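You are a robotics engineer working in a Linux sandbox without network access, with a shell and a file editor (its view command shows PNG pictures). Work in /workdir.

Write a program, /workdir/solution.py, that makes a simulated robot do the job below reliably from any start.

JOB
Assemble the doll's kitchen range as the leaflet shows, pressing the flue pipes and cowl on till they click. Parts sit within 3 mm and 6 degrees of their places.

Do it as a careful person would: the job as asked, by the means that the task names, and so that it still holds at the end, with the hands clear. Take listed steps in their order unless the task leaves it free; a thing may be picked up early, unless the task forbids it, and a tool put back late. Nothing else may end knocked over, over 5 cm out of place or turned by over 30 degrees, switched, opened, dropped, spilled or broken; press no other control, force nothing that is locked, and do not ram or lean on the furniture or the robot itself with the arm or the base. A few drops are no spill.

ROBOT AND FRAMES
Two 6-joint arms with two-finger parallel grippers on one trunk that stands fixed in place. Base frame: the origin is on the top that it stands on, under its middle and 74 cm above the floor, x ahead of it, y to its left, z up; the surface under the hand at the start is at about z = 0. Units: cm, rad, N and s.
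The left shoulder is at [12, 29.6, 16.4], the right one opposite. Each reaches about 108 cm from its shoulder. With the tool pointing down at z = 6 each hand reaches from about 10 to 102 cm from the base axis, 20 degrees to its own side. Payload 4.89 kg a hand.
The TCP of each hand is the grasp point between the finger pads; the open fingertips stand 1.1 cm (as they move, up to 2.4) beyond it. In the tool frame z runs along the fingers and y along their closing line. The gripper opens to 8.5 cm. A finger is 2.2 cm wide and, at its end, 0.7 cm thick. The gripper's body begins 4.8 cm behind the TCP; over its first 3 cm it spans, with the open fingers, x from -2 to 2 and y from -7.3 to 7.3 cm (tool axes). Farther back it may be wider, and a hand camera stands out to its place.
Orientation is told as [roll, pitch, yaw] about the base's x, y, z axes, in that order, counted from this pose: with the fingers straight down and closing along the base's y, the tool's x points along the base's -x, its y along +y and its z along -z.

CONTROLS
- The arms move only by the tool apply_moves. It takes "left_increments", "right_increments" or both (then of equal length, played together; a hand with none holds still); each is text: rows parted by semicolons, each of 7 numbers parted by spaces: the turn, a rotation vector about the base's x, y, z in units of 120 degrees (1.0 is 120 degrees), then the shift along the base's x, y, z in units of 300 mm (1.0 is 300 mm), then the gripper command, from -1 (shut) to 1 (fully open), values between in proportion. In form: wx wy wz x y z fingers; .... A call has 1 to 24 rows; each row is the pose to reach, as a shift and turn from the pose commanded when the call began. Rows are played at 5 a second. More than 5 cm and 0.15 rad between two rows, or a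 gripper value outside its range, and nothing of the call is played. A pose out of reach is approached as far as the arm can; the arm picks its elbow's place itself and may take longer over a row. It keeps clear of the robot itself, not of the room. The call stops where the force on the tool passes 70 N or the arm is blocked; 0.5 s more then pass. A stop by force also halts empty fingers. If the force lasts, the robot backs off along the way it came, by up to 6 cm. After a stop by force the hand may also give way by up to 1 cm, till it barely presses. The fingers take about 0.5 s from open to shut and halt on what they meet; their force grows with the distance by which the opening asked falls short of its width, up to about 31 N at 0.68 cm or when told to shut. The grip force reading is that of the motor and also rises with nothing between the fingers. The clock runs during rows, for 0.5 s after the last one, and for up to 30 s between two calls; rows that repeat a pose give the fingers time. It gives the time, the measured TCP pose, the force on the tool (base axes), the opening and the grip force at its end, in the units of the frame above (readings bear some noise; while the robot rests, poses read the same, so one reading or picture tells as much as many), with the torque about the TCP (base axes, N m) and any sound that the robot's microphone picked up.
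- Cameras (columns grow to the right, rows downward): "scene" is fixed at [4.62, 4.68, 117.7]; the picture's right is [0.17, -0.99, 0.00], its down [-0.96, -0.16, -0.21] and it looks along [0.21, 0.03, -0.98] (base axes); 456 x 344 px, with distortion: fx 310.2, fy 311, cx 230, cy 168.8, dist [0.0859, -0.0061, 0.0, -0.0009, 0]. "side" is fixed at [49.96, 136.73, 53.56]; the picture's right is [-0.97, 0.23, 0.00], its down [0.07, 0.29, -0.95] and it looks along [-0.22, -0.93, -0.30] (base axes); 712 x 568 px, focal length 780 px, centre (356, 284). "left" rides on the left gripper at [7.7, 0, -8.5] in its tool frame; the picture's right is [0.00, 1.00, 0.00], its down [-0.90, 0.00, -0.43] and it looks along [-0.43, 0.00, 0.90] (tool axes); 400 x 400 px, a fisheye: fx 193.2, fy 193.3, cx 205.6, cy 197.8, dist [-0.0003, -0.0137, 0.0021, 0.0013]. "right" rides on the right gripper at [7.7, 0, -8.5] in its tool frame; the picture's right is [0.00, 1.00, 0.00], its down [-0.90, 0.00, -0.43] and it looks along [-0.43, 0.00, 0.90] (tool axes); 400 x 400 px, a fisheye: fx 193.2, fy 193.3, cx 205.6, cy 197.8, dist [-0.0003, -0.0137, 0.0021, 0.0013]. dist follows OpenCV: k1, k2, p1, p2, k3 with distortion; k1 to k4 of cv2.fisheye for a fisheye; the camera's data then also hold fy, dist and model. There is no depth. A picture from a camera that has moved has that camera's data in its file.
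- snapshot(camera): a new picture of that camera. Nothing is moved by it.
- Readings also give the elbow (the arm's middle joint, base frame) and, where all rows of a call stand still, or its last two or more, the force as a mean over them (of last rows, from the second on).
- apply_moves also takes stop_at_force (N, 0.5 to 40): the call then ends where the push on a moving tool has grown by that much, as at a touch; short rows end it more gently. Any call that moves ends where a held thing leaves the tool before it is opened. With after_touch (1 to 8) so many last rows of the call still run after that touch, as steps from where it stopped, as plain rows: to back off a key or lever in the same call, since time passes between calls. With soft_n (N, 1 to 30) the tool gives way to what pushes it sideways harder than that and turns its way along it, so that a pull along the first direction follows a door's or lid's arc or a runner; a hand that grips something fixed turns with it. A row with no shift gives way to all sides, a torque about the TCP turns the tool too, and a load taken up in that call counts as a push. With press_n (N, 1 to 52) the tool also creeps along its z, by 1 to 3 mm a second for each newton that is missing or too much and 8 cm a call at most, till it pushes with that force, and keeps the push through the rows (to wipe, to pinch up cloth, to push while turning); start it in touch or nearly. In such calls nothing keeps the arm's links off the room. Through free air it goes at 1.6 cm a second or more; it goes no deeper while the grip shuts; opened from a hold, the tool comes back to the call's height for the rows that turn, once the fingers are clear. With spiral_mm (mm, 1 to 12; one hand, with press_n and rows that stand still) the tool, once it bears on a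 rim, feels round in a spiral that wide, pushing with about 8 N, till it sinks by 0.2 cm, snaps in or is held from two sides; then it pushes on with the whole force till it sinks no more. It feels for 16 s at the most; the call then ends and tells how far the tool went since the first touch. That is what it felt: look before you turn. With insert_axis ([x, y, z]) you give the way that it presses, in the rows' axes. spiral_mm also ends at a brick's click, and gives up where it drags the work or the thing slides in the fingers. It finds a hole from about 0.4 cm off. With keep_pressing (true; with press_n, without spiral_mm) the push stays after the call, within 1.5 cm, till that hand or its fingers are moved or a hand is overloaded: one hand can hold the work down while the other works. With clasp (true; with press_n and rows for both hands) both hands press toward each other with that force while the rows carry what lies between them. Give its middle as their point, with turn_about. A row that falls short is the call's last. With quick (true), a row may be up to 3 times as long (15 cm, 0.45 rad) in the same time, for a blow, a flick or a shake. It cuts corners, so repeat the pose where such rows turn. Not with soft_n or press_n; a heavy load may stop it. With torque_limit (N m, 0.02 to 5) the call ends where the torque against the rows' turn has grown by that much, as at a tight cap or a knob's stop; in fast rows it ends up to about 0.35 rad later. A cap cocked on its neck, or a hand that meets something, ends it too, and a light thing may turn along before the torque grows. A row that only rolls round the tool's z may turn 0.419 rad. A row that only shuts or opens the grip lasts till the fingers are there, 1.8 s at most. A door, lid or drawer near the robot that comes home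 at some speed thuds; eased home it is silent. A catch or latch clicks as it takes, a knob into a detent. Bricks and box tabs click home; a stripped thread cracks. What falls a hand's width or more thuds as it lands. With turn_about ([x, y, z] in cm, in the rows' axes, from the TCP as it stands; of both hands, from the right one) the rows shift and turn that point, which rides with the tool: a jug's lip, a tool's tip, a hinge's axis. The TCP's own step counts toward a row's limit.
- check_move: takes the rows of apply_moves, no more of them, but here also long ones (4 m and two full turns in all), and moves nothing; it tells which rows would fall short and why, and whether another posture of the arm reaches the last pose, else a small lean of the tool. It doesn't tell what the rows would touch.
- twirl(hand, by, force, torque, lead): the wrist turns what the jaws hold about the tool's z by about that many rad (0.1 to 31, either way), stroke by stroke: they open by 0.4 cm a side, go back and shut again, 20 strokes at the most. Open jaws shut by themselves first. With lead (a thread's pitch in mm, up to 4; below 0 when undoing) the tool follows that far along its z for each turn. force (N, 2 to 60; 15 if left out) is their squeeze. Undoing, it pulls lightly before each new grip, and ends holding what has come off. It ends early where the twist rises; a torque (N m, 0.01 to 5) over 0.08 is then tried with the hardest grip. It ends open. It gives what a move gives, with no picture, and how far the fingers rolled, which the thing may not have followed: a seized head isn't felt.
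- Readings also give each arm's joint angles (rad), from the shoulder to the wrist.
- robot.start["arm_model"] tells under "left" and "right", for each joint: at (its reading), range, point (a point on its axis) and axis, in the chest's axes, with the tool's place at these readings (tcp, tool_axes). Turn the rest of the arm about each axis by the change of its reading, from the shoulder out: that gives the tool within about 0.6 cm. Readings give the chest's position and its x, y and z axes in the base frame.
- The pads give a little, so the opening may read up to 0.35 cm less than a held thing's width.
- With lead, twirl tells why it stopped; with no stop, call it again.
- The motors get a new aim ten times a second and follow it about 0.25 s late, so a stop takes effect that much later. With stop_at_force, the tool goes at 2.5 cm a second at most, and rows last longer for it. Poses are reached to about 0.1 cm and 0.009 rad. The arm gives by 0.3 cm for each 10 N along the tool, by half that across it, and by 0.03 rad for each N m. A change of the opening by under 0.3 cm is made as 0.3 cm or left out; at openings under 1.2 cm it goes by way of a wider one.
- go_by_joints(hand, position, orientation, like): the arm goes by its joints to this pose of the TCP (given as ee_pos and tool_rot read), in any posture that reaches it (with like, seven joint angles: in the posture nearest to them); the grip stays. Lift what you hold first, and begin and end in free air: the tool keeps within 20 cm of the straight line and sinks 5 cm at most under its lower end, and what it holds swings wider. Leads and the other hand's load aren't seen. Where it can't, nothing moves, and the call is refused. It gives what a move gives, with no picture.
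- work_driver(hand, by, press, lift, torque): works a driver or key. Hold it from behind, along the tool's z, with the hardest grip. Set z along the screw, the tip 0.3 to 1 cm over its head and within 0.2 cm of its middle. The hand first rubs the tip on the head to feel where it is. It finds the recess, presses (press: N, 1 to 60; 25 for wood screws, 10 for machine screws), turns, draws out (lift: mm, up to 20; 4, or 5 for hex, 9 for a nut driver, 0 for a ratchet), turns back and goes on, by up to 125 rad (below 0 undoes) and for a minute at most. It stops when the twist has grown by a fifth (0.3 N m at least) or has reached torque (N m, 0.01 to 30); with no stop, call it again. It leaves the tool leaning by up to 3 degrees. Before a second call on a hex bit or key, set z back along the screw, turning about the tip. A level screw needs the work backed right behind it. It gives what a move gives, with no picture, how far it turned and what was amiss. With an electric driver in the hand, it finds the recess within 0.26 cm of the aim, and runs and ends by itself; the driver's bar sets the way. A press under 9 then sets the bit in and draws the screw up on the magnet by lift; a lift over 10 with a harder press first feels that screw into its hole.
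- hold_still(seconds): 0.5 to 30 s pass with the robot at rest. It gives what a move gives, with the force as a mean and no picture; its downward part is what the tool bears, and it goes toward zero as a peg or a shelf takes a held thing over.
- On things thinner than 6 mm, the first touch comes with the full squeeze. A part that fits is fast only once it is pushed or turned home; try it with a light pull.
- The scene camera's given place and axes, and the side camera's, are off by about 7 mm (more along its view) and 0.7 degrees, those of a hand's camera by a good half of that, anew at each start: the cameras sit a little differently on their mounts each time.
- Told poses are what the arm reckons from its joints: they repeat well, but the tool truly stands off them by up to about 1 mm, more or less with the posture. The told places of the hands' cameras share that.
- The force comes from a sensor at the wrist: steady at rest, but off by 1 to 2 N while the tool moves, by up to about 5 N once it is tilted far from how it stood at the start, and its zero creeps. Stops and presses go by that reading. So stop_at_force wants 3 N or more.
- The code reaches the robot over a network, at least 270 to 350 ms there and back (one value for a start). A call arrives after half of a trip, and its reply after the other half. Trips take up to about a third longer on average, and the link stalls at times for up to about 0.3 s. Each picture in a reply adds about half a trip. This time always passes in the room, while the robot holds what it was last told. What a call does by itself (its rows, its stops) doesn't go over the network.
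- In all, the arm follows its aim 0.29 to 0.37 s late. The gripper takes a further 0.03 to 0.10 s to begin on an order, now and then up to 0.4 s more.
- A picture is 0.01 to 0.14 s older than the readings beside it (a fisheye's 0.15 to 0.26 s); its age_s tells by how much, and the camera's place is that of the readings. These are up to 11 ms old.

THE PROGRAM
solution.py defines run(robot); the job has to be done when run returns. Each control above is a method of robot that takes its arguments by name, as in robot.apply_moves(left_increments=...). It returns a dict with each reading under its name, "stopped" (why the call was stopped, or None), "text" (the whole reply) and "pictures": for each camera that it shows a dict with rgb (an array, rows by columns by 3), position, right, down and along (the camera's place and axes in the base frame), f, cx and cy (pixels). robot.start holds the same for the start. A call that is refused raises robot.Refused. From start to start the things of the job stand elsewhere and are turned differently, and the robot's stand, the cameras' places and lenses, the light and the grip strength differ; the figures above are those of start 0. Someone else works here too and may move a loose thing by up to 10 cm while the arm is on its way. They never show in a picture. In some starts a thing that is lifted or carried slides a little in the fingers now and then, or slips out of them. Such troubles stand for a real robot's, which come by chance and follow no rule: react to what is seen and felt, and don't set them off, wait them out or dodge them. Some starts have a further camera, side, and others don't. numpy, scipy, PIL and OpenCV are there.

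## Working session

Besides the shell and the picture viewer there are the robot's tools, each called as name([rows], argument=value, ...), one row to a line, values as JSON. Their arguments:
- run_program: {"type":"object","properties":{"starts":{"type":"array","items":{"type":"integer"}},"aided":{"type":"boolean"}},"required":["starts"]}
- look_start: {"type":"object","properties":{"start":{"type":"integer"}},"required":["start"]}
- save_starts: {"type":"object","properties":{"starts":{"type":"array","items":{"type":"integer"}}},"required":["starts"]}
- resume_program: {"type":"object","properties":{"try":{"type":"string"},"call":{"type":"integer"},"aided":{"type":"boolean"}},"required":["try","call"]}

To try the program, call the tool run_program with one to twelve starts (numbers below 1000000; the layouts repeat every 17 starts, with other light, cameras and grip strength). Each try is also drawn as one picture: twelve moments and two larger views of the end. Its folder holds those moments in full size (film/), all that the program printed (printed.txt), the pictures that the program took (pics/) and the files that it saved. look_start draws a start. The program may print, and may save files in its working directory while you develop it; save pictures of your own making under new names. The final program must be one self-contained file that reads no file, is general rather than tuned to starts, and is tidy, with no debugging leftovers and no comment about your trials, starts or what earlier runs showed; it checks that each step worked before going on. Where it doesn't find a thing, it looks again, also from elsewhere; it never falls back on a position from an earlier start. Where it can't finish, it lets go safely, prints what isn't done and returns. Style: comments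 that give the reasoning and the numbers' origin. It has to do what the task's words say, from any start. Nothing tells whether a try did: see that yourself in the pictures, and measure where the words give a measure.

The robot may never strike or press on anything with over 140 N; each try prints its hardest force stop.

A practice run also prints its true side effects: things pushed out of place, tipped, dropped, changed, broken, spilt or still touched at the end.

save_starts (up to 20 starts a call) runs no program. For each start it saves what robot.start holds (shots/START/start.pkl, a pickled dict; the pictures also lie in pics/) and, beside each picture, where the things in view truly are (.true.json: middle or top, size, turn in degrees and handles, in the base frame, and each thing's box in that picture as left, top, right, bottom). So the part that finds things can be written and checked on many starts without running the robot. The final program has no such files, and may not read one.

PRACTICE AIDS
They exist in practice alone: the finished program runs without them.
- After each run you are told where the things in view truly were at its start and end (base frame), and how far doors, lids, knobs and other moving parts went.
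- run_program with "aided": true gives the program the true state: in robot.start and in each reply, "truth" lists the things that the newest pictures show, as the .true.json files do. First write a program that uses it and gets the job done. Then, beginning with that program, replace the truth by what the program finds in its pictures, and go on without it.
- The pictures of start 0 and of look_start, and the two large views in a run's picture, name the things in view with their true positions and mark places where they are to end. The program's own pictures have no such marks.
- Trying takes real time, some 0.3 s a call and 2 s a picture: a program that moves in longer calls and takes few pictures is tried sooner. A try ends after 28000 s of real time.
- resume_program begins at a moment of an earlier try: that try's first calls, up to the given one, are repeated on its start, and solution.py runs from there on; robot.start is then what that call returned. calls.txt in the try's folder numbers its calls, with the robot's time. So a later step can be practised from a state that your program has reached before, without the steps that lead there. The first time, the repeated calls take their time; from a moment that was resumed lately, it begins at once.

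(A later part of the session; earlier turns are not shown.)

```bash
cd /workdir && grep -n "" runs/024_start224/log.txt | sed -n '/move cover/,$p' | cut -c1-220 | head -70; cat src/70_plan.py
```

```text
68: 523 p52 c266 move cover right True (0 0 1.65) 0.30 12.67 15.00
69: 556 p53 c279 hover 0.79 0.77 [0.02 0.04 -0.01|-0.5 0.6 -0.3]
70: 567 p53 c285 down False [0.02 0.02 0.00|0.0 -0.0 0.3] (0.30 0.70 1.90)
71: 569 p53 c286 shut 1.21 1.20 (0.30 0.80 1.80)
72: 572 p53 c289 FORCED DROP cover (26.76 1.30 17.91)
73: 572 p53 c289 trouble the held thing left the tool
74: 584 p55 c296 hunt cover 0.00 0 0.36 0.74 (25.05 3.62 3.57) (-0.58 -0.60 0.55)
75: 584 p55 c296 inspect cover 0.74 (3.09 56.33)
76: 590 p56 c299 hunt cover -0.13 0 0.12 0.97 (25.19 3.95 3.83) (0.01 0.88 -0.47)
77: 590 p56 c299 inspect cover -0.13 (0.00 0.00)
78: 601 p58 c305 search near cover True
79: 615 p60 c313 hunt cover 0.32 0 0.13 0.47 (29.71 -14.00 2.23) (0.67 -0.69 -0.27)
80: 615 p60 c313 inspect cover 0.32 (0.11 0.77)
81: 622 p61 c316 hunt cover 0.14 0 0.19 0.69 (29.39 -13.68 1.87) (-0.50 0.65 -0.57)
82: 622 p61 c316 inspect cover 0.14 (0.38 107.55)
83: 691 p75 c364 search all ()
84: 730 p77 c372 hunt cover 0.30 0 0.24 0.60 (29.23 -13.77 1.70) (-0.50 0.71 -0.50)
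85: 730 p77 c372 inspect cover 0.30 (0.08 0.66)
86: 736 p78 c375 hunt cover 0.24 0 0.24 0.63 (29.33 -13.70 1.91) (-0.50 0.66 -0.57)
87: 736 p78 c375 inspect cover 0.24 (0.48 124.74)
88: 736 p78 c375 lead (11.20 33.20 1.60)
89: 753 p80 c385 hunt cover 0.00 0 -0.00 0.14 (7.18 33.98 4.23) (0.94 -0.28 0.17)
90: 753 p80 c385 inspect cover 0.00 False
91: 759 p81 c390 hunt cover 0.00 0 -0.00 0.16 (6.03 34.40 3.81) (-0.92 0.35 -0.17)
92: 759 p81 c390 inspect cover 0.00 False
93: 759 p81 c390 lead (-2.40 -37.20 1.60)
94: 822 p83 c406 hunt cover 0.00 0 0.02 0.24 (-10.15 -31.87 1.89) (-0.18 0.30 0.94)
95: 822 p83 c406 inspect cover 0.00 False
96: 831 p84 c411 hunt cover 0.00 0 0.05 0.29 (-9.83 -31.94 0.83) (0.47 0.20 -0.86)
97: 831 p84 c411 inspect cover 0.00 False
98: 831 p84 c411 lead (-6.00 -3.60 1.60)
99: 848 p86 c419 hunt cover 0.00 0 0.19 0.30 (-8.25 -3.77 7.97) (0.12 -0.88 -0.46)
100: 848 p86 c419 inspect cover 0.00 False
101: 855 p87 c422 hunt cover 0.00 0 0.13 0.30 (-8.68 -2.93 9.30) (-0.34 -0.06 0.94)
102: 855 p87 c422 inspect cover 0.00 False
103: 855 p87 c422 lead (16.00 -41.20 1.60)
104: 860 p87 c424 trouble no free way was found for the right arm
105: 860 p87 c424 trouble no free way was found for the right arm
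106: 860 p87 c424 trouble no free way was found for the right arm
107: 860 p87 c424 trouble no free way was found for the right arm
108: 860 p87 c424 trouble no free way was found for the right arm
109: 860 p87 c424 trouble no free way was found for the right arm
110: 860 p87 c424 trouble no free way was found for the right arm
111: 860 p87 c424 trouble no free way was found for the right arm
112: 860 p87 c424 trouble no free way was found for the right arm
113: 860 p87 c424 trouble no free way was found for the right arm
114: 860 p87 c424 trouble no free way was found for the right arm
115: 860 p87 c424 trouble no free way was found for the right arm
116: 860 p87 c424 trouble no free way was found for the right arm
117: 860 p87 c424 trouble no free way was found for the right arm
118: 860 p87 c424 trouble no free way was found for the right arm
119: 860 p87 c424 FAILED cover Trouble('no free way was found for the right arm')
120: 860 p87 c424 Traceback (most recent call last):
121:  File "solution.py", line 2653, in run
122:    try: _quick(_Robot(robot),SUBSETS[n]) if n in SUBSETS else _run(_Robot(robot))
123:         ~~~~~~^^^^^^^^^^^^^^^^^^^^^^^^^^
124:  File "solution.py", line 2648, in _quick
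125:    job.withdraw()
126:    ~~~~~~~~~~~~^^
127:  File "solution.py", line 2540, in withdraw
128:    self.park(arm)
129:    ~~~~~~~~~^^^^^
130:  File "solution.py", line 1992, in park
131:    self.travel(arm, arm.parked)
132:    ~~~~~~~~~~~^^^^^^^^^^^^^^^^^
133:  File "solution.py", line 1987, in travel
134:    raise Trouble(f"no free way was found for the {arm.name} arm")
135:<run_path>.Trouble: no free way was found for the right arm
136:
137: 860 p87 c424 end; cpu 1055.77
# --------------------------------------------------------------------------
# Planning: a grasp has to suit both the place where a part lies and the place
# where it goes. Where none does, the part is put down and taken anew.
# --------------------------------------------------------------------------

HOVER = 4.0  # the hand stops so far above a grasp to look
GAPE = 0.6  # the jaws open by so much to let go
SLACK = np.array([0.15, 0.15, 0.1, 0.15, 0.15, 0.15])  # radians of each joint that are kept for corrections


class Grasp:
    """The tool's pose in a part's frame."""

    def __init__(self, part, pinch, lean, flip, bite):
        depth, aside, cost = bite
        y, z = flip * pinch.axis, about(pinch.axis, lean) @ (X if pinch.axis[2] else -Z)
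        x = cross(y, z)
        self.part, self.pinch, self.cost = part, pinch, pinch.cost + cost
        self.tool = pose(pinch.point + z * (depth - finger_tip(pinch.width)) + x * aside, np.column_stack([x, y, z]))
        self.tips = np.array([(1.1 * s, (pinch.width / 2 + 0.68) * t, finger_tip(pinch.width), 1) for s in (-1, 1) for t in (-1, 1)])
        self.opening = max(pinch.width + GAPE, 1.3)  # under 1.2 cm the jaws would go by way of a wider one

    def hand(self, wider):
        return hand_shape(round(self.pinch.width + wider, 1))

    @cached_property
    def fits(self):
        return (is_clear([(self.part.plain.shape, np.eye(4))], self.hand(0.25), self.tool, 0.04)
                and is_clear([(self.part.shape, np.eye(4))], self.hand(self.pinch.room), self.tool, 0.1))


@lru_cache(maxsize=None)
def grasps(part):
    return [Grasp(part, pinch, lean, flip, bite) for pinch in part.pinches
            for lean, flip, bite in itertools.product(range(0, 360, 15), (1, -1), BITES)]


def way_back(tool, out=Z):
    """The open hand comes and goes as nearly along a direction as its pads let it."""
    return unit(out - (out @ tool[:3, 1]) * tool[:3, 1])


class Berth:
    """A place where a part is taken or left: a pose on the ground, or else its seat."""

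    def __init__(self, part, world, at=None):
        self.part, self.world, self.at = part, world, at
        self.out = Z if at is None else world.way_out(part, at)
        # What is measured along with the part may come nearer than what is known from other pictures.
        things = world.things(part.shape)
        apart = [other.shape for other in world.loose] + [s for s in FIXTURES if at is None or s is not world.holder_of(part, at)]
        self.fixed, self.loose = ([thing for thing in things if (thing[0] in apart) == loose] for loose in (False, True))
        self.walls = [thing for thing in things if thing[0] is RANGE and at is not None]
        self.flue = [(other.shape, world.range @ place) for other, place in world.fitted.items() if other.clicks]
        self.poses, self.lean, self.is_roomy, self.turn_for = map(
            lru_cache(maxsize=None), (self.poses, self.lean, self.is_roomy, self.turn_for))

    def poses(self, pinch):
        """The part's pose in each of the turns that make no difference to it."""
        at = self.world.range @ self.part.let_go(pinch) if self.at is None else self.at
        return at @ np.array(self.part.turns)

    def lean(self, grasp):
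        """The cost of the tool's lean in each of them, if the wrist and the fingertips
        are above the ground. It costs more where the flue would be in the camera's way."""
        tools = self.poses(grasp.pinch) @ grasp.tool
        degrees = np.degrees(np.arccos(np.clip(-tools[:, 2, 2], -1, 1)))
        possible = degrees < 80 if self.at is not None else (degrees < 50) & (grasp.pinch.short < self.part.travel)
        if possible.any():
            tips = (grasp.tips @ tools.transpose(0, 2, 1))[..., :3].reshape(-1, 3)
            possible &= (tips[:, 2] - self.world.ground(tips)).reshape(len(tools), -1).min(axis=1) > 0.08
        cost = np.where(possible, (degrees / 35) ** 2, np.inf)
        if possible.any() and self.flue and not self.part.clicks:
            middle, eyes = apply(self.poses(grasp.pinch)[0], self.part.shape.centre), (tools @ MOUNT)[:, :3, 3] + 2 * Z
            sights = middle + np.linspace(0.2, 1, 12)[:, None, None] * (eyes - middle)
            cost += 2 * (1.5 - distances(self.flue, sights.reshape(-1, 3), 1.5).reshape(12, -1).min(axis=0))
        return cost

    def ways(self, grasp, tool):
        """The ways of the open and the shut hand, as offsets from a pose."""
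        out, travel = self.out, HOVER
        if self.at is None:
            out, travel = self.world.range[:3, :3] @ self.part.out, self.part.travel - grasp.pinch.short + self.part.lead
        return np.outer((0, 0.6, 1.5, HOVER), way_back(tool, self.out)), np.outer((0, 0.3, 0.6, 1), travel * out)

    def is_roomy(self, grasp, index):
        at = self.poses(grasp.pinch)[index]
        tool = at @ grasp.tool
        wider = grasp.opening - grasp.pinch.width if self.at is None else grasp.pinch.room
        for way, hand, own in zip(self.ways(grasp, tool), (grasp.hand(wider), grasp.hand(0)), ([(self.part.plain.shape, at)], [])):
            for offset in way:
                if not all(is_clear(things, hand, shifted(tool, offset), margin)
                           for things, margin in ((self.fixed, 0.08), (self.loose, 0.3), (self.walls, 0.15), (own, 0.08))):
                    return False
        return True

    def turn_for(self, arm, grasp):
        """The turn of the part in which an arm can best use a grasp here, or None: its
        pose, and how much more it costs than the grasp's cheapest turn."""
        options, poses = [], self.poses(grasp.pinch)
        for index in np.flatnonzero(np.isfinite(self.lean(grasp))):
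            q = arm.kinematics.solve(poses[index] @ grasp.tool, SLACK)
            if q is not None:
                options.append((self.lean(grasp)[index] + abs(q[4] - np.pi / 2) + 0.1 * abs(q[5] - arm.joints[5]), index))
        for _, index in sorted(options):
            tool = poses[index] @ grasp.tool
            ends = [tool] + [shifted(tool, way[-1]) for way in self.ways(grasp, tool)]
            if (grasp.fits and self.is_roomy(grasp, index)
                    and all(can_stand(arm, end, WIDE, self.fixed + self.loose) for end in ends)):
                return poses[index], self.lean(grasp)[index] - self.lean(grasp).min()
        return None


@dataclass
class Move:
    arm: Arm
    grasp: Grasp
    start: np.ndarray  # the part's pose where it is taken
    end: np.ndarray  # and where it is left, in the range's frame
    final: bool
    cost: float
    held: np.ndarray = None  # its pose in the tool frame when it was gripped

    def check_grip(self):
        if self.arm.width < max(0.12, self.grasp.pinch.width - 0.6):
            raise Trouble(f"the {self.grasp.part.name} has slipped out")

    def fit_held(self, picture, things):
        """The held part's pose, and the share of its outline that is found. It may swing about
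        the pads' closing line, and a round one may have been turned about its axis as they shut."""
        part, guess = self.grasp.part, self.arm.tool @ self.held
        shape = part.figure(guess)
        lever = guess[:3, :3] @ (self.grasp.pinch.point - shape.centre)
        known = leeway((0.05, 0.02, 0.05), (0.3, 1.5, 5 if part.glossy else 0.3), self.arm.tool[:3, :3], lever)
        return fit(shape, guess, known, [picture], things, (4, 3, 2, 2) if part.glossy else (3, 2, 2))


def transfer(a, b, arms, shunned=()):
    """The cheapest move between two berths. The first arm is preferred, as
    it is out already, and so are grasps and arms that haven't been tried."""
    usable = [grasp for grasp in grasps(a.part) if np.isfinite(a.lean(grasp).min())]
    options = [(grasp.cost + a.lean(grasp).min() + b.lean(grasp).min() + 0.4 * rank + 1.5 * shunned.count(grasp) + 0.3 * shunned.count(arm), arm, grasp)
               for grasp in usable for rank, arm in enumerate(arms)]
    best = None
    for least, arm, grasp in sorted(options, key=lambda option: option[0]):
        if least >= (best.cost - 0.5 if best else np.inf):  # a slightly cheaper one isn't worth the search
            break
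        if b.turn_for(arm, grasp) and a.turn_for(arm, grasp):
            (start, more), (end, further) = a.turn_for(arm, grasp), b.turn_for(arm, grasp)
            if best is None or least + more + further < best.cost:
                best = Move(arm, grasp, start, inverse(b.world.range) @ end, b.at is None, least + more + further)
    return best


def walls_for(part, world):
    return [thing for thing in world.things(part.shape) if thing[0] not in (BOARD, TABLE)]


def free_spots(part, world):
    """The roomiest places on the board behind the range, where both arms reach from all sides."""
    points = apply(world.board, [(x, y, 1) for x in range(9, 19) for y in range(-20, 21)])
    space = distances(walls_for(part, world), points, 12) - 0.08 * np.abs(points[:, 1])
    best = points[space.argmax()]
    return [best, points[np.argmax(space - 20 * (np.linalg.norm(points - best, axis=1) < 8))]]


def plan_move(part, world, arms, shunned=()):
    """The next move of a part on its way to its seat, or None where it can't be taken."""
    here, seat = Berth(part, world, world.loose[part]), Berth(part, world)
    move = None if part in world.awry else transfer(here, seat, arms, shunned)  # else it may be mistaken for its back
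    if move or not transfer(here, here, arms):
        return move
    # A stop is a pose in which the part stays, with the poses from which it may be let fall into that.
    stops = [(Berth(part, world, at), []) for at in world.propped_poses(part) if is_clear(here.loose, part.shape, at, 0.5)]
    bevels = [rest for rest in rests(part.plain) if 0.5 < rest[2, 2] < 0.9]  # too narrow to stay on for sure
    for spot, rest in itertools.product(free_spots(part, world), [rest for rest in rests(part.plain) if not 0.5 < rest[2, 2] < 0.9]):
        tilted = [*tippings(part.plain, rest), *bevels * int(rest[2, 2] > 0.99)]
        for heading in (about(Z, a) for a in range(0, 360 // part.order if abs(rest[2, 2]) > 0.99 else 360, 45)):
            stops.append((Berth(part, world, world.laid(part.shape, heading @ rest, spot)),
                          [world.laid(part.shape, heading @ tipped, spot) for tipped in tilted]))
    goals = [seat]
    for _ in range(3):  # backwards from the seat, by one more stop each time
        nearer, routes = [], []
        for stop, falls in stops:
            onward = next(filter(None, (transfer(stop, goal, arms) for goal in goals)), None) if len(routes) < 3 else None
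            if onward:
                nearer.append((stop, falls))
                move = transfer(here, stop, arms, shunned)
                routes += [(move.cost + onward.cost, move)] if move else []
        if routes:
            return min(routes, key=lambda route: route[0])[1]
        falling = [Berth(part, world, at) for at in sorted((at for _, falls in nearer for at in falls), key=lambda at: -round(at[2, 2], 1))]
        move = next(filter(None, (transfer(here, fall, arms, shunned) for fall in falling)), None)
        if move:
            return move
        goals = [stop for stop, _ in nearer][:10] + falling[:10]
        stops = [each for each in stops if all(each[0] is not stop for stop, _ in nearer)]
    return None


def shoves(part, world, arms):
    """Ways to push a part that can't be taken to where it has more room, the best first:
    the arm, the pose of its shut fingers behind the part, and their shift from there."""
    at, shape, walls = world.loose[part], part.plain.shape, walls_for(part, world)
    middle, skin, first = apply(at, shape.centre), apply(at, shape.skin), room(walls, shape, at, 0.5)
    hand, options = hand_shape(0.0), []
    for bearing in range(0, 360, 15):
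        way = about(Z, bearing) @ X
        for distance in np.arange(0.5, 6.1, 0.5):
            if (room(walls, shape, shifted(at, distance * way), 0.5) < first - 0.1
                    or np.any(world.ground(skin + distance * way) > np.maximum(skin[:, 2], world.ground(skin)) + 0.2)):
                break
            if distance in (2, 4, 6):
                end = middle + distance * way
                straddles = len(world.tilts(shape, end, 30)) > 1
                options.append((0.1 * distance + 4 * straddles - distances(walls, end[None], 12)[0], bearing, distance))
    leans = [np.eye(3)] + [about(about(Z, a) @ X, b) for b in (25, 45) for a in range(0, 360, 45)]
    for (_, bearing, distance), lean, roll in itertools.product(sorted(options), leans, (90, -90, 0, 180)):
        way, axes = about(Z, bearing) @ X, lean @ about(Z, bearing + roll) @ DOWN
        tips = np.array([(1.1 * s, 0.68 * t, finger_tip(0)) for s in (-1, 1) for t in (-1, 1)]) @ axes.T
        for behind in np.arange(1.5, shape.radius + 3, 0.4):
            foot = (middle - behind * way - tips.mean(axis=0)) * (1, 1, 0)
            ground = max(world.ground(foot + tips * (1, 1, 0) + s * way + middle[2] * Z).max() for s in (0, distance + 1))
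            tool = pose(foot + (ground + 0.2 - tips[:, 2].min()) * Z, axes)
            if all(is_clear([(shape, at)], hand, shifted(tool, up * Z), 0.3) for up in (0, 1.5)):
                break
        ends = [shifted(tool, offset) for offset in (HOVER * Z, 1.5 * Z, *np.outer((0, 0.3, 0.6, 1), (distance + 0.5) * way))]
        if ground < middle[2] - 0.2 and all(is_clear(walls, hand, end, 0.2) for end in ends):
            yield from ((arm, tool, (distance + 0.5) * way) for arm in arms
                        if all(can_stand(arm, end, 0, world.things()) for end in ends[::5]))
```

```bash
cd /workdir && cat src/50_space.py src/55_world.py
```

```text
# --------------------------------------------------------------------------
# Free space. An obstacle is a shape with its pose in the base frame.
# --------------------------------------------------------------------------

TABLE = Shape([Box((-10, 74), (-60, 75), (-5, 0), "table")], step=20)
CRUISE = 5.3  # above the tallest loose part, wherever someone may have put it
OPEN = 1.5  # the arm lags and cuts corners, so it needs this much room on long ways
AT_EASE = np.array([0.1, 1.7, 1.8, np.pi / 2])  # the four middle joints of an arm that is drawn in and points down


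def distances(obstacles, points, reach):
    """Distance from points (n, 3) to the nearest obstacle, as far as a reach."""
    result = np.full(len(points), float(reach))
    for shape, at in obstacles:
        local = (points - at[:3, 3]) @ at[:3, :3]
        near = np.all((local > shape.low - reach) & (local < shape.high + reach), axis=1)
        if near.any():
            result[near] = np.minimum(result[near], shape.distance(local[near]))
    return result


def ball_clearance(obstacles, balls):
    """Least gap to the obstacles, for balls (..., n, 4)."""
    flat = balls.reshape(-1, 4)
    return (distances(obstacles, flat[:, :3], 8) - flat[:, 3]).reshape(balls.shape[:-1]).min(axis=-1)


def gaps(obstacles, shape, at, reach):
    """A shape's gaps to the obstacles within a reach. Solids first meet with an
    edge of one of them, so the edges of each are tried against the other."""
    skin, centre = apply(at, shape.skin), apply(at, shape.centre)
    for other, place in obstacles:
        local = apply(inverse(place), centre)
        if np.linalg.norm(local - np.clip(local, other.low, other.high)) < shape.radius + reach:
            yield distances([(other, place)], skin, reach).min()
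            yield distances([(shape, at)], apply(place, other.skin), reach).min()


def room(obstacles, shape, at, reach):
    return min(gaps(obstacles, shape, at, reach), default=reach)


def is_clear(obstacles, shape, at, margin):
    return all(each >= margin for each in gaps(obstacles, shape, at, margin + 0.01))


def can_stand(arm, tool, opening, obstacles):
    """Whether the arm reaches a pose, a centimetre clear of the robot and with its links clear of the room."""
    if arm.kinematics.solve(tool) is None:
        return False
    balls = arm.balls(tool, opening)
    return arm.self_clearance(balls) > 1 and ball_clearance(obstacles, balls[6:39]) > OPEN


def clearances(arm, poses, obstacles):
    """For each pose, the room that is left above CRUISE, beyond OPEN and to the robot itself."""
    own = np.array([arm.balls(p, arm.width) for p in poses])
    balls = own
    if arm.load:
        part, held = arm.load
        points = apply(held, part.shape.skin[::max(1, len(part.shape.skin) // 40)])
        load = np.column_stack([points, np.full(len(points), 0.3)])
        balls = np.concatenate([own, [moved_balls(p, load) for p in poses]], axis=1)
    return np.column_stack([(balls[:, 39:, 2] - balls[:, 39:, 3]).min(axis=1) - CRUISE,
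                            ball_clearance(obstacles, balls[:, 6:]) - OPEN, arm.self_clearance(own)])


def exits(arm, tool, obstacles):
    """Poses in the open that the hand and its load reach from a pose on a straight line, the
    steepest first. Their room may not shrink on it, and has to grow after a slot's depth."""
    shapes = [(hand_shape(round(arm.width, 1)), np.eye(4))] + ([(arm.load[0].plain.shape, arm.load[1])] if arm.load else [])

    def tightest(at):
        return min(room(obstacles, shape, at @ held, 0.8) for shape, held in shapes)

    def follow(way):
        lost = 0
        for distance in (0.4, 0.8, 1.3, *range(2, 15)):
            at = shifted(tool, distance * way)
            here = tightest(at)
            if arm.kinematics.solve(at, 0) is None or here < min(0.5, first + 0.15 * max(0, distance - 1.5)) - 0.06:
                return []
            *spare, own = clearances(arm, [at], obstacles)[0]
            lost += 0.8 - here + 0.1 * max(0, 2 - own) + 0.02
            if min(spare) >= 0:
                return [(lost, at)]
        return []

    if clearances(arm, [tool], obstacles)[0, :2].min() > -0.1:
        yield tool
    first = tightest(tool)
    for slant in (0, 30, 60, 90):
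        found = [end for bearing in range(0, 360, 45 if slant else 360) for end in follow(about(Z, bearing) @ about(Y, slant) @ Z)]
        yield from (at for _, at in sorted(found, key=lambda end: end[0]))


def leg(arm, a, b):
    """Closely spaced poses from a to b: straight if only the height differs, else by the joints."""
    qa, qb = arm.kinematics.solve(a, -0.1), arm.kinematics.solve(b, -0.1)
    if qa is None or qb is None:
        return None
    distance, degrees = gap(a, b)
    if degrees < 0.1 and np.linalg.norm(a[:2, 3] - b[:2, 3]) < 0.01:
        return [a] + straight(a, b, 0.7)
    count = int(max(distance / 0.7, np.abs(qb - qa).max() / 0.03, abs(qb[0] - qa[0]) / 0.015)) + 2
    return [a] + [arm.kinematics.forward(q) for q in np.linspace(qa, qb, count)[1:-1]] + [b]


def rows_along(poses):
    """Rows within the limits of apply_moves, shorter towards both ends of a leg."""
    rows, last = [], poses[0]
    for here, following in zip(poses[1:], poses[2:]):
        to_end = min(gap(here, end)[0] + gap(here, end)[1] / 6 for end in (poses[0], poses[-1]))
        distance, degrees = gap(last, following)
        if distance > min(4.4, 1.8 + 0.7 * to_end) or degrees > 8.2:
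            rows.append(here)
            last = here
    return rows + [poses[-1]]


def detours(kinematics, start, end, is_free):
    """Stops on the way between two poses. Trees of random steps grow from both until
    they see each other. They tend to where there is most room."""
    random, ends = np.random.default_rng(0), [kinematics.solve(p, -0.1) for p in (start, end)]
    trees = [[(q, [p])] for q, p in zip(ends, (start, end)) if q is not None]
    for side in (0, 1) * 200 if len(trees) == 2 else ():
        aim = ends[side] + random.uniform() ** 3 * (ends[1 - side] - ends[side])
        aim[1:5] += random.uniform() * (AT_EASE - aim[1:5])
        aim += random.normal(0, 0.3, 6)
        q, way = min(trees[side], key=lambda node: np.linalg.norm(node[0] - aim))
        stop = kinematics.forward(q + random.uniform(0.2, 1) * (aim - q))
        q = kinematics.solve(stop)
        if q is not None and stop[2, 2] < -0.3 and is_free(way[-1], stop):
            trees[side].append((q, way + [stop]))
            rest = min(trees[1 - side], key=lambda node: np.linalg.norm(node[0] - q))[1]
            if is_free(stop, rest[-1]):
                stops = (way + [stop] + rest[::-1])[::1 - 2 * side]
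                for i in range(len(stops) - 2, 0, -1):
                    if is_free(stops[i - 1], stops[i + 1]):
                        del stops[i]
                yield stops


def open_ways(arm, start, end, obstacles):
    """Rows from one pose in the open to another: over the lowest height that is free, else by a detour.
    They stay in the open, and a centimetre from the controller's limit unless the ends are nearer."""
    least = np.min([*clearances(arm, [start, end], obstacles), (0, 0, 1)], axis=0) - 0.2

    def is_free(a, b):
        poses = leg(arm, a, b)
        return poses is not None and all(
            all(arm.kinematics.solve(p, 0) is not None for p in some) and np.all(clearances(arm, some, obstacles) > least)
            for some in (poses[-2::-8], poses[1::2]))

    heights = min(start[2, 3], end[2, 3]) + np.array([0, 3, 6, 10, 14, 19])
    arches = ([start, *(shifted(p, Z * (height - p[2, 3])) for p in (start, end) if height > p[2, 3] + 0.01), end] for height in heights)
    for stops in itertools.chain((stops for stops in arches if all(map(is_free, stops, stops[1:]))),
                                 detours(arm.kinematics, start, end, is_free)):
        yield [row for a, b in zip(stops, stops[1:]) for row in rows_along(leg(arm, a, b))] + [end]


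def ways_to(arm, target, obstacles):
    """Rows from the open, where the hand is, to a pose that may lie in a tight place."""
    for gate in itertools.islice(exits(arm, target, obstacles), 4):
        for rows in itertools.islice(open_ways(arm, arm.aim, gate, obstacles), 4):
            yield rows if gate is target else rows + straight(gate, target, 1.0) + [target]


def viewpoints(arm, point, distance, toward, obstacles):
    """Poses from which the hand's camera sees a point, unhidden and above the
    fingers in its picture. Those from the given direction and near the hand come first."""
    options = []
    hiding = [thing for thing in obstacles if distances([thing], point[None], 2)[0] > 1.5]
    slants = [np.eye(3)] + [about(Z, a) @ about(Y, b) for b in (15, 30, 45) for a in range(0, 360, 45)]
    for slant, roll, farther in itertools.product(slants, range(0, 360, 30), (0, 5, 12)):
        axes = swing(Z, toward) @ slant @ about(Z, roll) @ DOWN
        eye = point - (distance + farther) * axes[:, 2]
        tool = pose(eye - axes @ arm.mount[:3, 3], axes)
        joints = arm.kinematics.solve(tool, 0.1) if axes[2, 2] < -0.45 else None
        if joints is not None:
            cost = angle(-axes[:, 2], toward) / 10 + farther / 3 + 0.5 * np.abs(joints - arm.joints).sum()
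            options.append((cost, eye, tool))
    for _, eye, tool in sorted(options, key=lambda option: option[0]):
        if not can_stand(arm, tool, WIDE, obstacles):
            continue
        balls = arm.balls(tool, arm.width)
        sight = beads(point + 2.5 * unit(eye - point), eye, 16, 0.7)
        if (arm.self_clearance(balls) > 1.5 and ball_clearance(obstacles, balls[39:]) > OPEN and ball_clearance(hiding, sight) > 0
                and ball_gaps(sight, np.vstack([balls[:28], arm.other.parked_balls, POLE[3:]])) > 0.5):
            yield tool


# --------------------------------------------------------------------------
# What is known of where things are.
# --------------------------------------------------------------------------

@lru_cache(maxsize=None)
def hull_of(part):
    """A part's convex hull, about its middle of mass."""
    shape = part.shape
    cloud = np.random.default_rng(0).uniform(shape.low, shape.high, (20000, 3))
    return ConvexHull(shape.skin - cloud[shape.distance(cloud) < 0].mean(axis=0))


def mass_height(part, rotations):
    """How high a part's middle of mass is above a flat top, for rotations (..., 3, 3)."""
    hull = hull_of(part)
    return (-rotations[..., 2, :] @ hull.points[hull.vertices].T).max(axis=-1)


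@lru_cache(maxsize=None)
def rests(part):
    """The ways in which a part can lie on a flat top, as rotations, upright first.
    It lies steadily where no tilt of 12 degrees would lower its middle."""
    tilts = np.array([about(about(Z, a) @ X, 12) for a in range(0, 360, 3)])
    found = []
    for *down, depth in sorted(hull_of(part).equations, key=lambda face: (face[2] > -0.999, -face[3])):
        if any(np.dot(down, t[:3, :3] @ rest[2]) < -0.9 for rest in found for t in part.turns):
            continue
        if part.order == ROUND:
            down = (np.hypot(*down[:2]), 0, down[2])
        rest = swing(down, -Z)
        if mass_height(part, tilts @ rest).min() > -depth - 0.003:
            found.append(rest)
    return found


def tippings(part, rest):
    """Rotations from which a part that is let go falls back into a rest: by 20 degrees, and with 15 to spare."""
    for axis in (X, -X, Y, -Y):
        tipped = np.array([about(axis, a) @ rest for a in range(0, 95, 5)])
        highest = np.argmax(np.diff(mass_height(part, tipped), append=0) < 0)
        yield from (tipped[step] for step in {4, highest - 3} if 2 < step <= highest - 3)


def headings(part, rest):
    """A rest turned about the vertical, in steps that move the part's rim by about a centimetre."""
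    span = 360 / part.order if abs(rest[2, 2]) > 0.99 else 360
    return [about(Z, a) @ rest for a in np.linspace(0, span, int(span * part.shape.radius / 55) + 1, endpoint=False)]


def difference(part, a, b):
    """Distance and angle between two poses of a part, but for the turns that make no difference to it."""
    distance = np.linalg.norm(apply(a, part.shape.centre) - apply(b, part.shape.centre))
    if part.order == ROUND:
        return distance, angle(a[:3, 2], b[:3, 2])
    return distance, min(gap(a @ spin, b)[1] for spin in part.turns)


class World:
    def __init__(self):
        self.board = None  # the range's pose at first; it gives the board, what is fixed on that, and the leaflet
        self.range = None  # its pose now: it stands loose, and a push can move it
        self.loose = {}  # the parts that lie about, with their poses
        self.fitted = {}  # the parts in the range, with their poses in it
        self.awry = set()  # those of the loose parts that lean on something after a fall
        self.met = set()  # the names of the parts that have been seen so far

    def fixed(self):
        furniture = [(shape, np.eye(4)) for shape in (TABLE, ROOM, MAST, *FEET)]
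        if self.range is None:
            return furniture
        return (furniture + [(shape, self.board) for shape in (BOARD, LEAFLET, *FIXTURES)] + [(RANGE, self.range)]
                + [(part.shape, self.range @ at) for part, at in self.fitted.items()])

    def things(self, *but):
        """Everything but the given shapes."""
        things = self.fixed() + [(part.shape, at) for part, at in self.loose.items()]
        return [thing for thing in things if thing[0] not in but]

    def place_range(self, at):
        """Takes a measured pose of the range, less the tilt and height that are the arm's own error."""
        level = swing(at[:3, 2], Z) @ at[:3, :3]
        x, y, _ = apply(at, RANGE.centre) - level @ RANGE.centre
        self.range = pose([x, y, BOARD_TOP], level)

    def holder_of(self, part, at):
        """The holder in which a part stands at a pose, if any."""
        foot = apply(inverse(self.board) @ at, part.shape.solids[0].at[:3, 3])
        return next((holder for holder in HOLDERS if part.is_door and abs(at[2, 0]) < 0.2
                     and np.all(np.abs(foot - holder.centre)[:2] < (0.5, 2))), None)

    def propped_poses(self, part):
        """A door that lies flat can't be taken by its faces. It can when it stands on the plinth on the
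        side that is far from its knob, leaning by the knob on a side wall, its top beyond the wall's end."""
        if not part.is_door:
            return []
        knob_head = np.array(part.pinches[0].point)
        lean = np.degrees(np.arctan2(0.85, part.shape.high[1] - knob_head[1]))
        rotation = about(X, -lean) @ np.column_stack([-Y, -Z, X])
        skin = part.shape.skin @ rotation.T
        at = pose([2.35 - knob_head[2], -6.2 - skin[:, 1].max(), PLINTH - skin[:, 2].min()], rotation)
        return [self.range @ pose(rotation=about(Z, a)) @ at for a in (0, 180)]

    def is_propped(self, part, at):
        return any(np.all(np.less(gap(at, propped), (1, 12))) for propped in self.propped_poses(part))

    def is_at_rest(self, part, at):
        """Whether a part lies flat or stands in a place of its own, rather than leaning on something."""
        skin = apply(at, part.shape.skin)
        flat = any(angle((at @ spin)[2, :3], rest[2]) < 12 for rest in rests(part.plain) for spin in part.plain.turns)
        return (flat and (skin[:, 2] - self.ground(skin)).min() < 0.4 or self.holder_of(part, at) or self.is_propped(part, at)
                or np.all(np.less(difference(part.plain, at, self.range @ pose(part.seat)), (1, 20))))

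    def way_out(self, part, at):
        """Up, and for a propped door also away from the range's corner."""
        corner = np.sign(apply(inverse(self.range) @ at, part.shape.centre)) * (0.5, 0.5, 0)
        return unit(Z + self.is_propped(part, at) * self.range[:3, :3] @ corner)

    def ground(self, points):
        """Height of the table, the board, the plinth or the fitted hob under each point."""
        heights = np.zeros(len(points))
        if self.range is None:
            return heights
        tops = [(BOARD, self.board), (RANGE, self.range)] + [(p.shape, self.range @ at) for p, at in self.fitted.items() if p.name == "hob"]
        for shape, at in tops:
            box = shape.solids[0]
            local = apply(inverse(at @ box.at), points)
            heights[np.all(np.abs(local[:, :2]) < box.half[:2], axis=1) & (local[:, 2] > -4.5)] = (at @ box.at)[2, 3] + box.half[2]
        return heights

    def laid(self, shape, rotation, point):
        """The pose of a shape that is let down at a point until it touches."""
        at = pose(point - rotation @ shape.centre, rotation)
        skin = apply(at, shape.skin)
        return shifted(at, Z * (self.ground(skin * (1, 1, 0) + point[2] * Z) - skin[:, 2]).max())

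    def tilts(self, shape, point, step):
        """A part that lies across the edge of the board or plinth may lean away from it."""
        ring = np.array([about(Z, a) @ X for a in range(0, 360, 10)])
        heights = self.ground(point + shape.radius * ring)
        if not 0.5 < np.ptp(heights) < 3:
            return [np.eye(3)]
        return [about(cross(heights @ ring, Z), a) for a in range(0, 52, step)]

    def leanings(self, shape, rotation, point):
        """The tilts at which it lies lowest there, as poses."""
        poses = [self.laid(shape, tilt @ rotation, point) for tilt in self.tilts(shape, point, 2)]
        heights = np.array([apply(at, shape.centre)[2] for at in poses])
        return [poses[i] for i in np.flatnonzero(heights == ndimage.minimum_filter1d(heights, 9))]
```

```bash
cd /workdir && cat dev/off.py dev/t_stuck.py dev/show.py; cat src/67_fallen.py
```

```text
# offline helpers: rebuild Picture objects from saved shots
import pickle,glob,time,sys,os
DEBUG=False
def trace(*a): pass
def note(*a):
    if DEBUG: print(*a)
for f in sorted(glob.glob('/workdir/src/*.py')): exec(compile(open(f).read(),f,'exec'))
from vw import load,sheet
from lay import SH
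np.set_printoptions(suppress=True,linewidth=220,precision=3)
RUNS=[d[14:] for d in sorted(glob.glob('/workdir/runs/00[89]_*'))]
NAME={'fire grate':'grate','glowing coal heap':'coal','loaf tin':'loaf tin','ash pan':'ash pan','fire door panel':'fire door','oven door panel':'oven door','hob plate':'hob','hotplate cover':'cover','stew pot':'pot','stew pot lid':'lid','tiny kettle':'kettle','long flue pipe':'long pipe','brass flue pipe':'brass pipe','flue cowl':'cowl'}
class Fake:
    def __init__(s): s.start=pickle.load(open('/workdir/shots/0/start.pkl','rb'))
    def snapshot(s,camera): return dict(pictures={camera:s.d})
def arms():
    r=Fake(); L,R=Arm(r,'left'),Arm(r,'right'); L.other,R.other=R,L; return dict(left=L,right=R)
def pic(A,d):
    a=A[d['hand']]; a.robot.d=d; a.tool=d['tool']; a.width=d['width']; a.other.tool=a.other.parked; p=Picture(a); p.d=d; return p
def pics(run,A,tags):
    return [pic(A,d) for d in load(run) if d['tag'].split(':')[0] in tags]
def draw(p,shape,at,things=(),size=300,gam=.7,pad=10,box=None):
    P,st,strong=p.outline(shape,at,list(things)); uv=p.pixels(P); al=p.pixels(apply(at,shape.skin))
    lo,hi=(al.min(0)-pad,al.max(0)+pad) if box is None else np.array(box,float); c=(lo+hi)/2; z=size/(hi-lo).max()
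    M=np.array([[z,0,size/2-z*c[0]],[0,z,size/2-z*c[1]]])
    im=cv2.warpAffine((255*(p.d['rgb']/255.)**gam).astype(np.uint8),M,(size,size),flags=cv2.INTER_CUBIC)
    for q,s in zip(uv@M[:,:2].T+M[:,2],strong): cv2.circle(im,(int(q[0]*4),int(q[1]*4)),3,(255,0,0) if s else (255,255,0),-1,cv2.LINE_AA,2)
    return im
K=kit(); PARTS={p.name:p for p in K}; TRUE={v:k for k,v in NAME.items()}
def shot(run,i,A=None,cache={}):
    if run not in cache: cache[run]=load(run)
    d=cache[run][i]; A=A or arms()
    if 'rgb' not in d: d['rgb']=cv2.imdecode(d['png'],1)
    A[d['hand']].mount=d['mount']; p=pic(A,d); W=World(); W.range=d['range']; W.board=d.get('board',W.range)
    W.loose={PARTS[n]:a for n,a in d['loose'].items()}; W.fitted={PARTS[n]:a for n,a in d['fitted'].items()}
    p.W=W; p.load=d['load'] and (PARTS[d['load'][0]],d['tool']@d['load'][1]); return p
# why a state has no plan: t_stuck.py run index part
exec(open('dev/off.py').read())
def state(run,i,name):
    A=arms(); p=shot(run,i,A); W=p.W; part=PARTS[name]
    for a in A.values(): a.aim=a.parked; a.joints=np.array(a.PARKED[a.name])
    return W,part,list(A.values())
def route(W,p,order,n=5):
    s=''; t=time.process_time()
    for _ in range(n):
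        m=plan_move(p,W,order)
        if m is None: s+='!!NONE here=%s'%bool(transfer(*[Berth(p,W,W.loose[p])]*2,order)); break
        g=m.grasp; s+='%s%d/%d/%d c%.1f%s'%(m.arm.name[0].upper(),[x is g.pinch for x in p.pinches].index(True),angle((m.start@g.tool)[:3,2],-Z),angle((m.end@g.tool)[:3,2],-Z),g.cost,'' if m.final else ' >> ')
        W.loose[p]=e=W.range@m.end; W.awry.discard(p)
        if not m.final and not W.is_propped(p,e):
            best=None
            for r in rests(p.plain):
                for sp in p.plain.turns:
                    dn=(e@sp)[:3,:3]@-r[2]; a=angle(dn,-Z); ax=cross(dn,-Z)
                    h=mass_height(p.plain,np.array([about(ax if a>.1 else X,a*k/10)@e[:3,:3] for k in range(11)]))
                    if np.all(np.diff(h)<.01) and (best is None or a<best[0]): best=a,swing(dn,-Z)@e[:3,:3]
            if best is None: s+='??'; break
            if best[0]>2: s+='(falls %d) '%best[0]
            W.loose[p]=W.laid(p.shape,best[1],apply(e,p.shape.centre))
        if m.final: break
    return s+' %ds'%(time.process_time()-t)
if __name__=='__main__':
  for a in sys.argv[1:]:
    r,idx,name=a.split(':'); n,s=r.split('/')
    for i in idx.split(','):
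        W,p,order=state('%03d_start%s'%(int(n),s),int(i),name); at=W.loose[p]
        print(a,i,apply(at,p.shape.centre),'down',-at[2,:3],'rest',bool(W.is_at_rest(p,at)),route(W,p,order),flush=True)
# show.py run:index[:part] ... -> /tmp/a.png, crops with the believed pose drawn
exec(open('dev/off.py').read())
ims=[]; size=int(os.environ.get('S',300)); cols=int(os.environ.get('C',4))
for a in sys.argv[1:]:
    r,i,*n=a.split(':'); r=[d[14:] for d in glob.glob('/workdir/runs/%03d_start%s'%tuple([int(r.split('/')[0]),r.split('/')[1]]))][0]
    for j in i.split(','):
        p=shot(r,int(j)); W=p.W
        if n and n[0]=='all': ims.append(cv2.resize((255*(p.d['rgb']/255.)**.7).astype(np.uint8),(size,size),interpolation=cv2.INTER_CUBIC)); continue
        part=PARTS[n[0]] if n else p.load[0]
        at=p.load[1] if p.load and p.load[0] is part else W.loose[part] if part in W.loose else W.range@W.fitted.get(part,pose(part.seat))
        im=draw(p,part.shape,at,W.things(part.shape),size=size,pad=int(os.environ.get('P',20))); cv2.putText(im,j,(3,14),0,.5,(0,255,0),1); ims.append(im)
        t=p.d['truth'].get(TRUE[part.name]); print(r,j,p.d['tag'],t and (t['centre'],t['yaw'],t['tilt']))
sheet(ims,cols,'/tmp/a.png')
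# --------------------------------------------------------------------------
# A part that has fallen may lean on anything, or stick in the range. Its pose
# is sought among all, as the one that explains what the known things don't.
# --------------------------------------------------------------------------

# What else a part may be seen against. The leaflet's drawings have any tone.
BACKDROPS = {**TONES, "wood": ((-0.4, 0.45, 0.05), (0.25, 0.15, 0.03)), "paper": ((0, 0, 0), (0.35, 0.08, 0.03))}
PALE = ("table", "board", "paper", "cream", "silver")  # any of these can look like any other
SUPPORTED = 0.43  # a little under the support of a part that looks just like its backdrop


def likeness(tone, paint):
    """Upright faces and the range's inside get about two thirds of the light, or far less."""
    mean, spread = BACKDROPS[paint]
    return density(tone, mean, spread) + density(tone, np.add(mean, (-0.45, 0, 0)), np.hypot(spread, (0.45, 0.04, 0.012)))


@lru_cache(maxsize=None)
def aspects(shape):
    """A shape as it is seen from 300 directions: these, and for each one
    100 points that are spread evenly over its picture, their paints and its area."""
    heights, bearings = spread(1, 2 / 300), 2.4 * np.arange(300)
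    directions = np.column_stack([np.sqrt(1 - heights ** 2) * f(bearings) for f in (np.cos, np.sin)] + [heights])
    cell = shape.radius / 20
    cells = cell * np.array(list(itertools.product(range(-21, 22), repeat=2)))
    points, paints, areas = [], [], []
    for direction in directions:
        rays = unit(cells @ swing(Z, direction)[:, :2].T - 20 * direction)
        depths, members = shape.cast(shape.centre + 20 * direction, rays)
        hits = np.flatnonzero(np.isfinite(depths))
        chosen = hits[np.linspace(0, len(hits) - 1, 100).astype(int)]
        points.append(20 * direction + depths[chosen, None] * rays[chosen])
        paints.append([PAINTS.index(paint) for paint in shape.paints[members[chosen]]])
        areas.append(len(hits) * cell ** 2)
    return directions, np.array(points), np.array(paints), np.array(areas)


class Evidence:
    """What some pictures say of a part: for each pixel and paint, from -1 where
    the pixel is like what is known to be there to 1 where it is like the paint."""

    def __init__(self, part, pictures, world):
        self.part, self.shape, self.things = part.plain, part.plain.shape, world.things(part.shape)
        self.pictures, self.layers = pictures, []
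        for picture in pictures:
            tone, (depths, paints) = tones(picture, world)[0], backdrop(picture, self.things)
            known = 0.01 + sum(cv2.dilate(np.uint8(paints == name), np.ones((3, 3))) * likeness(tone, name)
                               for name in BACKDROPS if np.any(paints == name))
            votes = np.zeros((400, 400, len(PAINTS)), np.float32)
            for paint in set(self.shape.paints):
                own = likeness(tone, paint) + 0.6 * known * (paint in PALE) * np.isin(paints, PALE)
                votes[..., PAINTS.index(paint)] = np.isin(paints, list(BACKDROPS)) * (own - known) / (own + known)
            self.layers.append((depths, votes))

    def weigh(self, middles, rotations):
        """For many poses, the votes of the pixels that the part would be seen in, and their number."""
        directions, points, paints, areas = aspects(self.shape)
        total = count = np.zeros(len(middles))
        for picture, (depths, votes) in zip(self.pictures, self.layers):
            toward = picture.eye - middles
            aspect = (np.einsum("nji,nj->ni", rotations, toward) @ directions.T).argmax(axis=1)
            placed = points[aspect] @ rotations.transpose(0, 2, 1) + middles[:, None]
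            column, row = np.moveaxis(np.clip(picture.pixels(placed).round().astype(int), 0, 399), -1, 0)
            seen = np.linalg.norm(placed - picture.eye, axis=-1) < depths[row, column] + 0.2
            pixels = areas[aspect] * picture.focal[0] ** 2 / (toward ** 2).sum(axis=1)
            total = total + pixels * (seen * votes[row, column, paints[aspect]]).mean(axis=1)
            count = count + pixels * seen.mean(axis=1)
        return total, count

    def support(self, at):
        """From 0 where the part's paints aren't seen at a pose to 1; a half where it would look like its backdrop."""
        total, count = self.weigh(apply(at, self.shape.centre)[None], at[None, :3, :3])
        return float(total[0] + count[0]) / (2 * count[0] + 20)

    def merit(self, at, found):
        """How much a pose explains by paints and edges. A part has to touch something, and can't be in it."""
        space = room(self.things, self.shape, at, 0.5)
        sunk = space < -0.35 and not self.part.is_door  # a door may only be the wrong way round
        return found * (2 * self.support(at) - 1) * (0.5 if sunk else 1 if -0.35 < space < 0.25 else 0.7)

    def climb(self, point, height):
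        """The likeliest poses over about a point, up to a height. Of many random ones the
        better are kept, and each is moved by ever smaller random steps where that helps it."""
        random = np.random.default_rng(0)

        def jumped(middles, rotations, shift, degrees):
            spins = Rotation.from_rotvec(random.normal(0, np.radians(degrees), middles.shape)).as_matrix()
            return middles + random.normal(0, shift, middles.shape), spins @ rotations

        middles, rotations = jumped(point * (1, 1, 0) + np.linspace(Z, height * Z, 8000), np.eye(3), (2.5, 2.5, 0), 120)
        scores = self.weigh(middles, rotations)[0]
        for size, kept in zip(np.geomspace(1, 0.08, 18), np.geomspace(300, 30, 18).astype(int)):
            best = np.argsort(-scores)[:kept]
            steps = np.tile([0] + [size] * 5 + [size / 2] * 4, kept)[:, None]
            middles, rotations = jumped(middles[best].repeat(10, axis=0), rotations[best].repeat(10, axis=0), 0.6 * steps, 25 * steps)
            scores = self.weigh(middles, rotations)[0]
            best = 10 * np.arange(kept) + scores.reshape(kept, 10).argmax(axis=1)
            middles, rotations, scores = middles[best], rotations[best], scores[best]
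        return [pose(middles[i] - rotations[i] @ self.shape.centre, rotations[i]) for i in np.argsort(-scores)]

    def hunt(self, point, height):
        """The merit, the share of the outline that is found and the pose, for the best of eight that differ."""
        guesses = []
        for guess in self.climb(point, height):
            if len(guesses) < 8 and all(np.any(np.greater(difference(self.part, guess, other), (0.6, 20))) for other in guesses):
                guesses.append(guess)
        fits = [fit(self.shape, guess, leeway(0.3, 8), self.pictures, self.things, (8, 6, 4, 3, 2, 2)) for guess in guesses]
        return max(((self.merit(at, found), found, at) for at, found in fits), key=lambda result: result[0])
```

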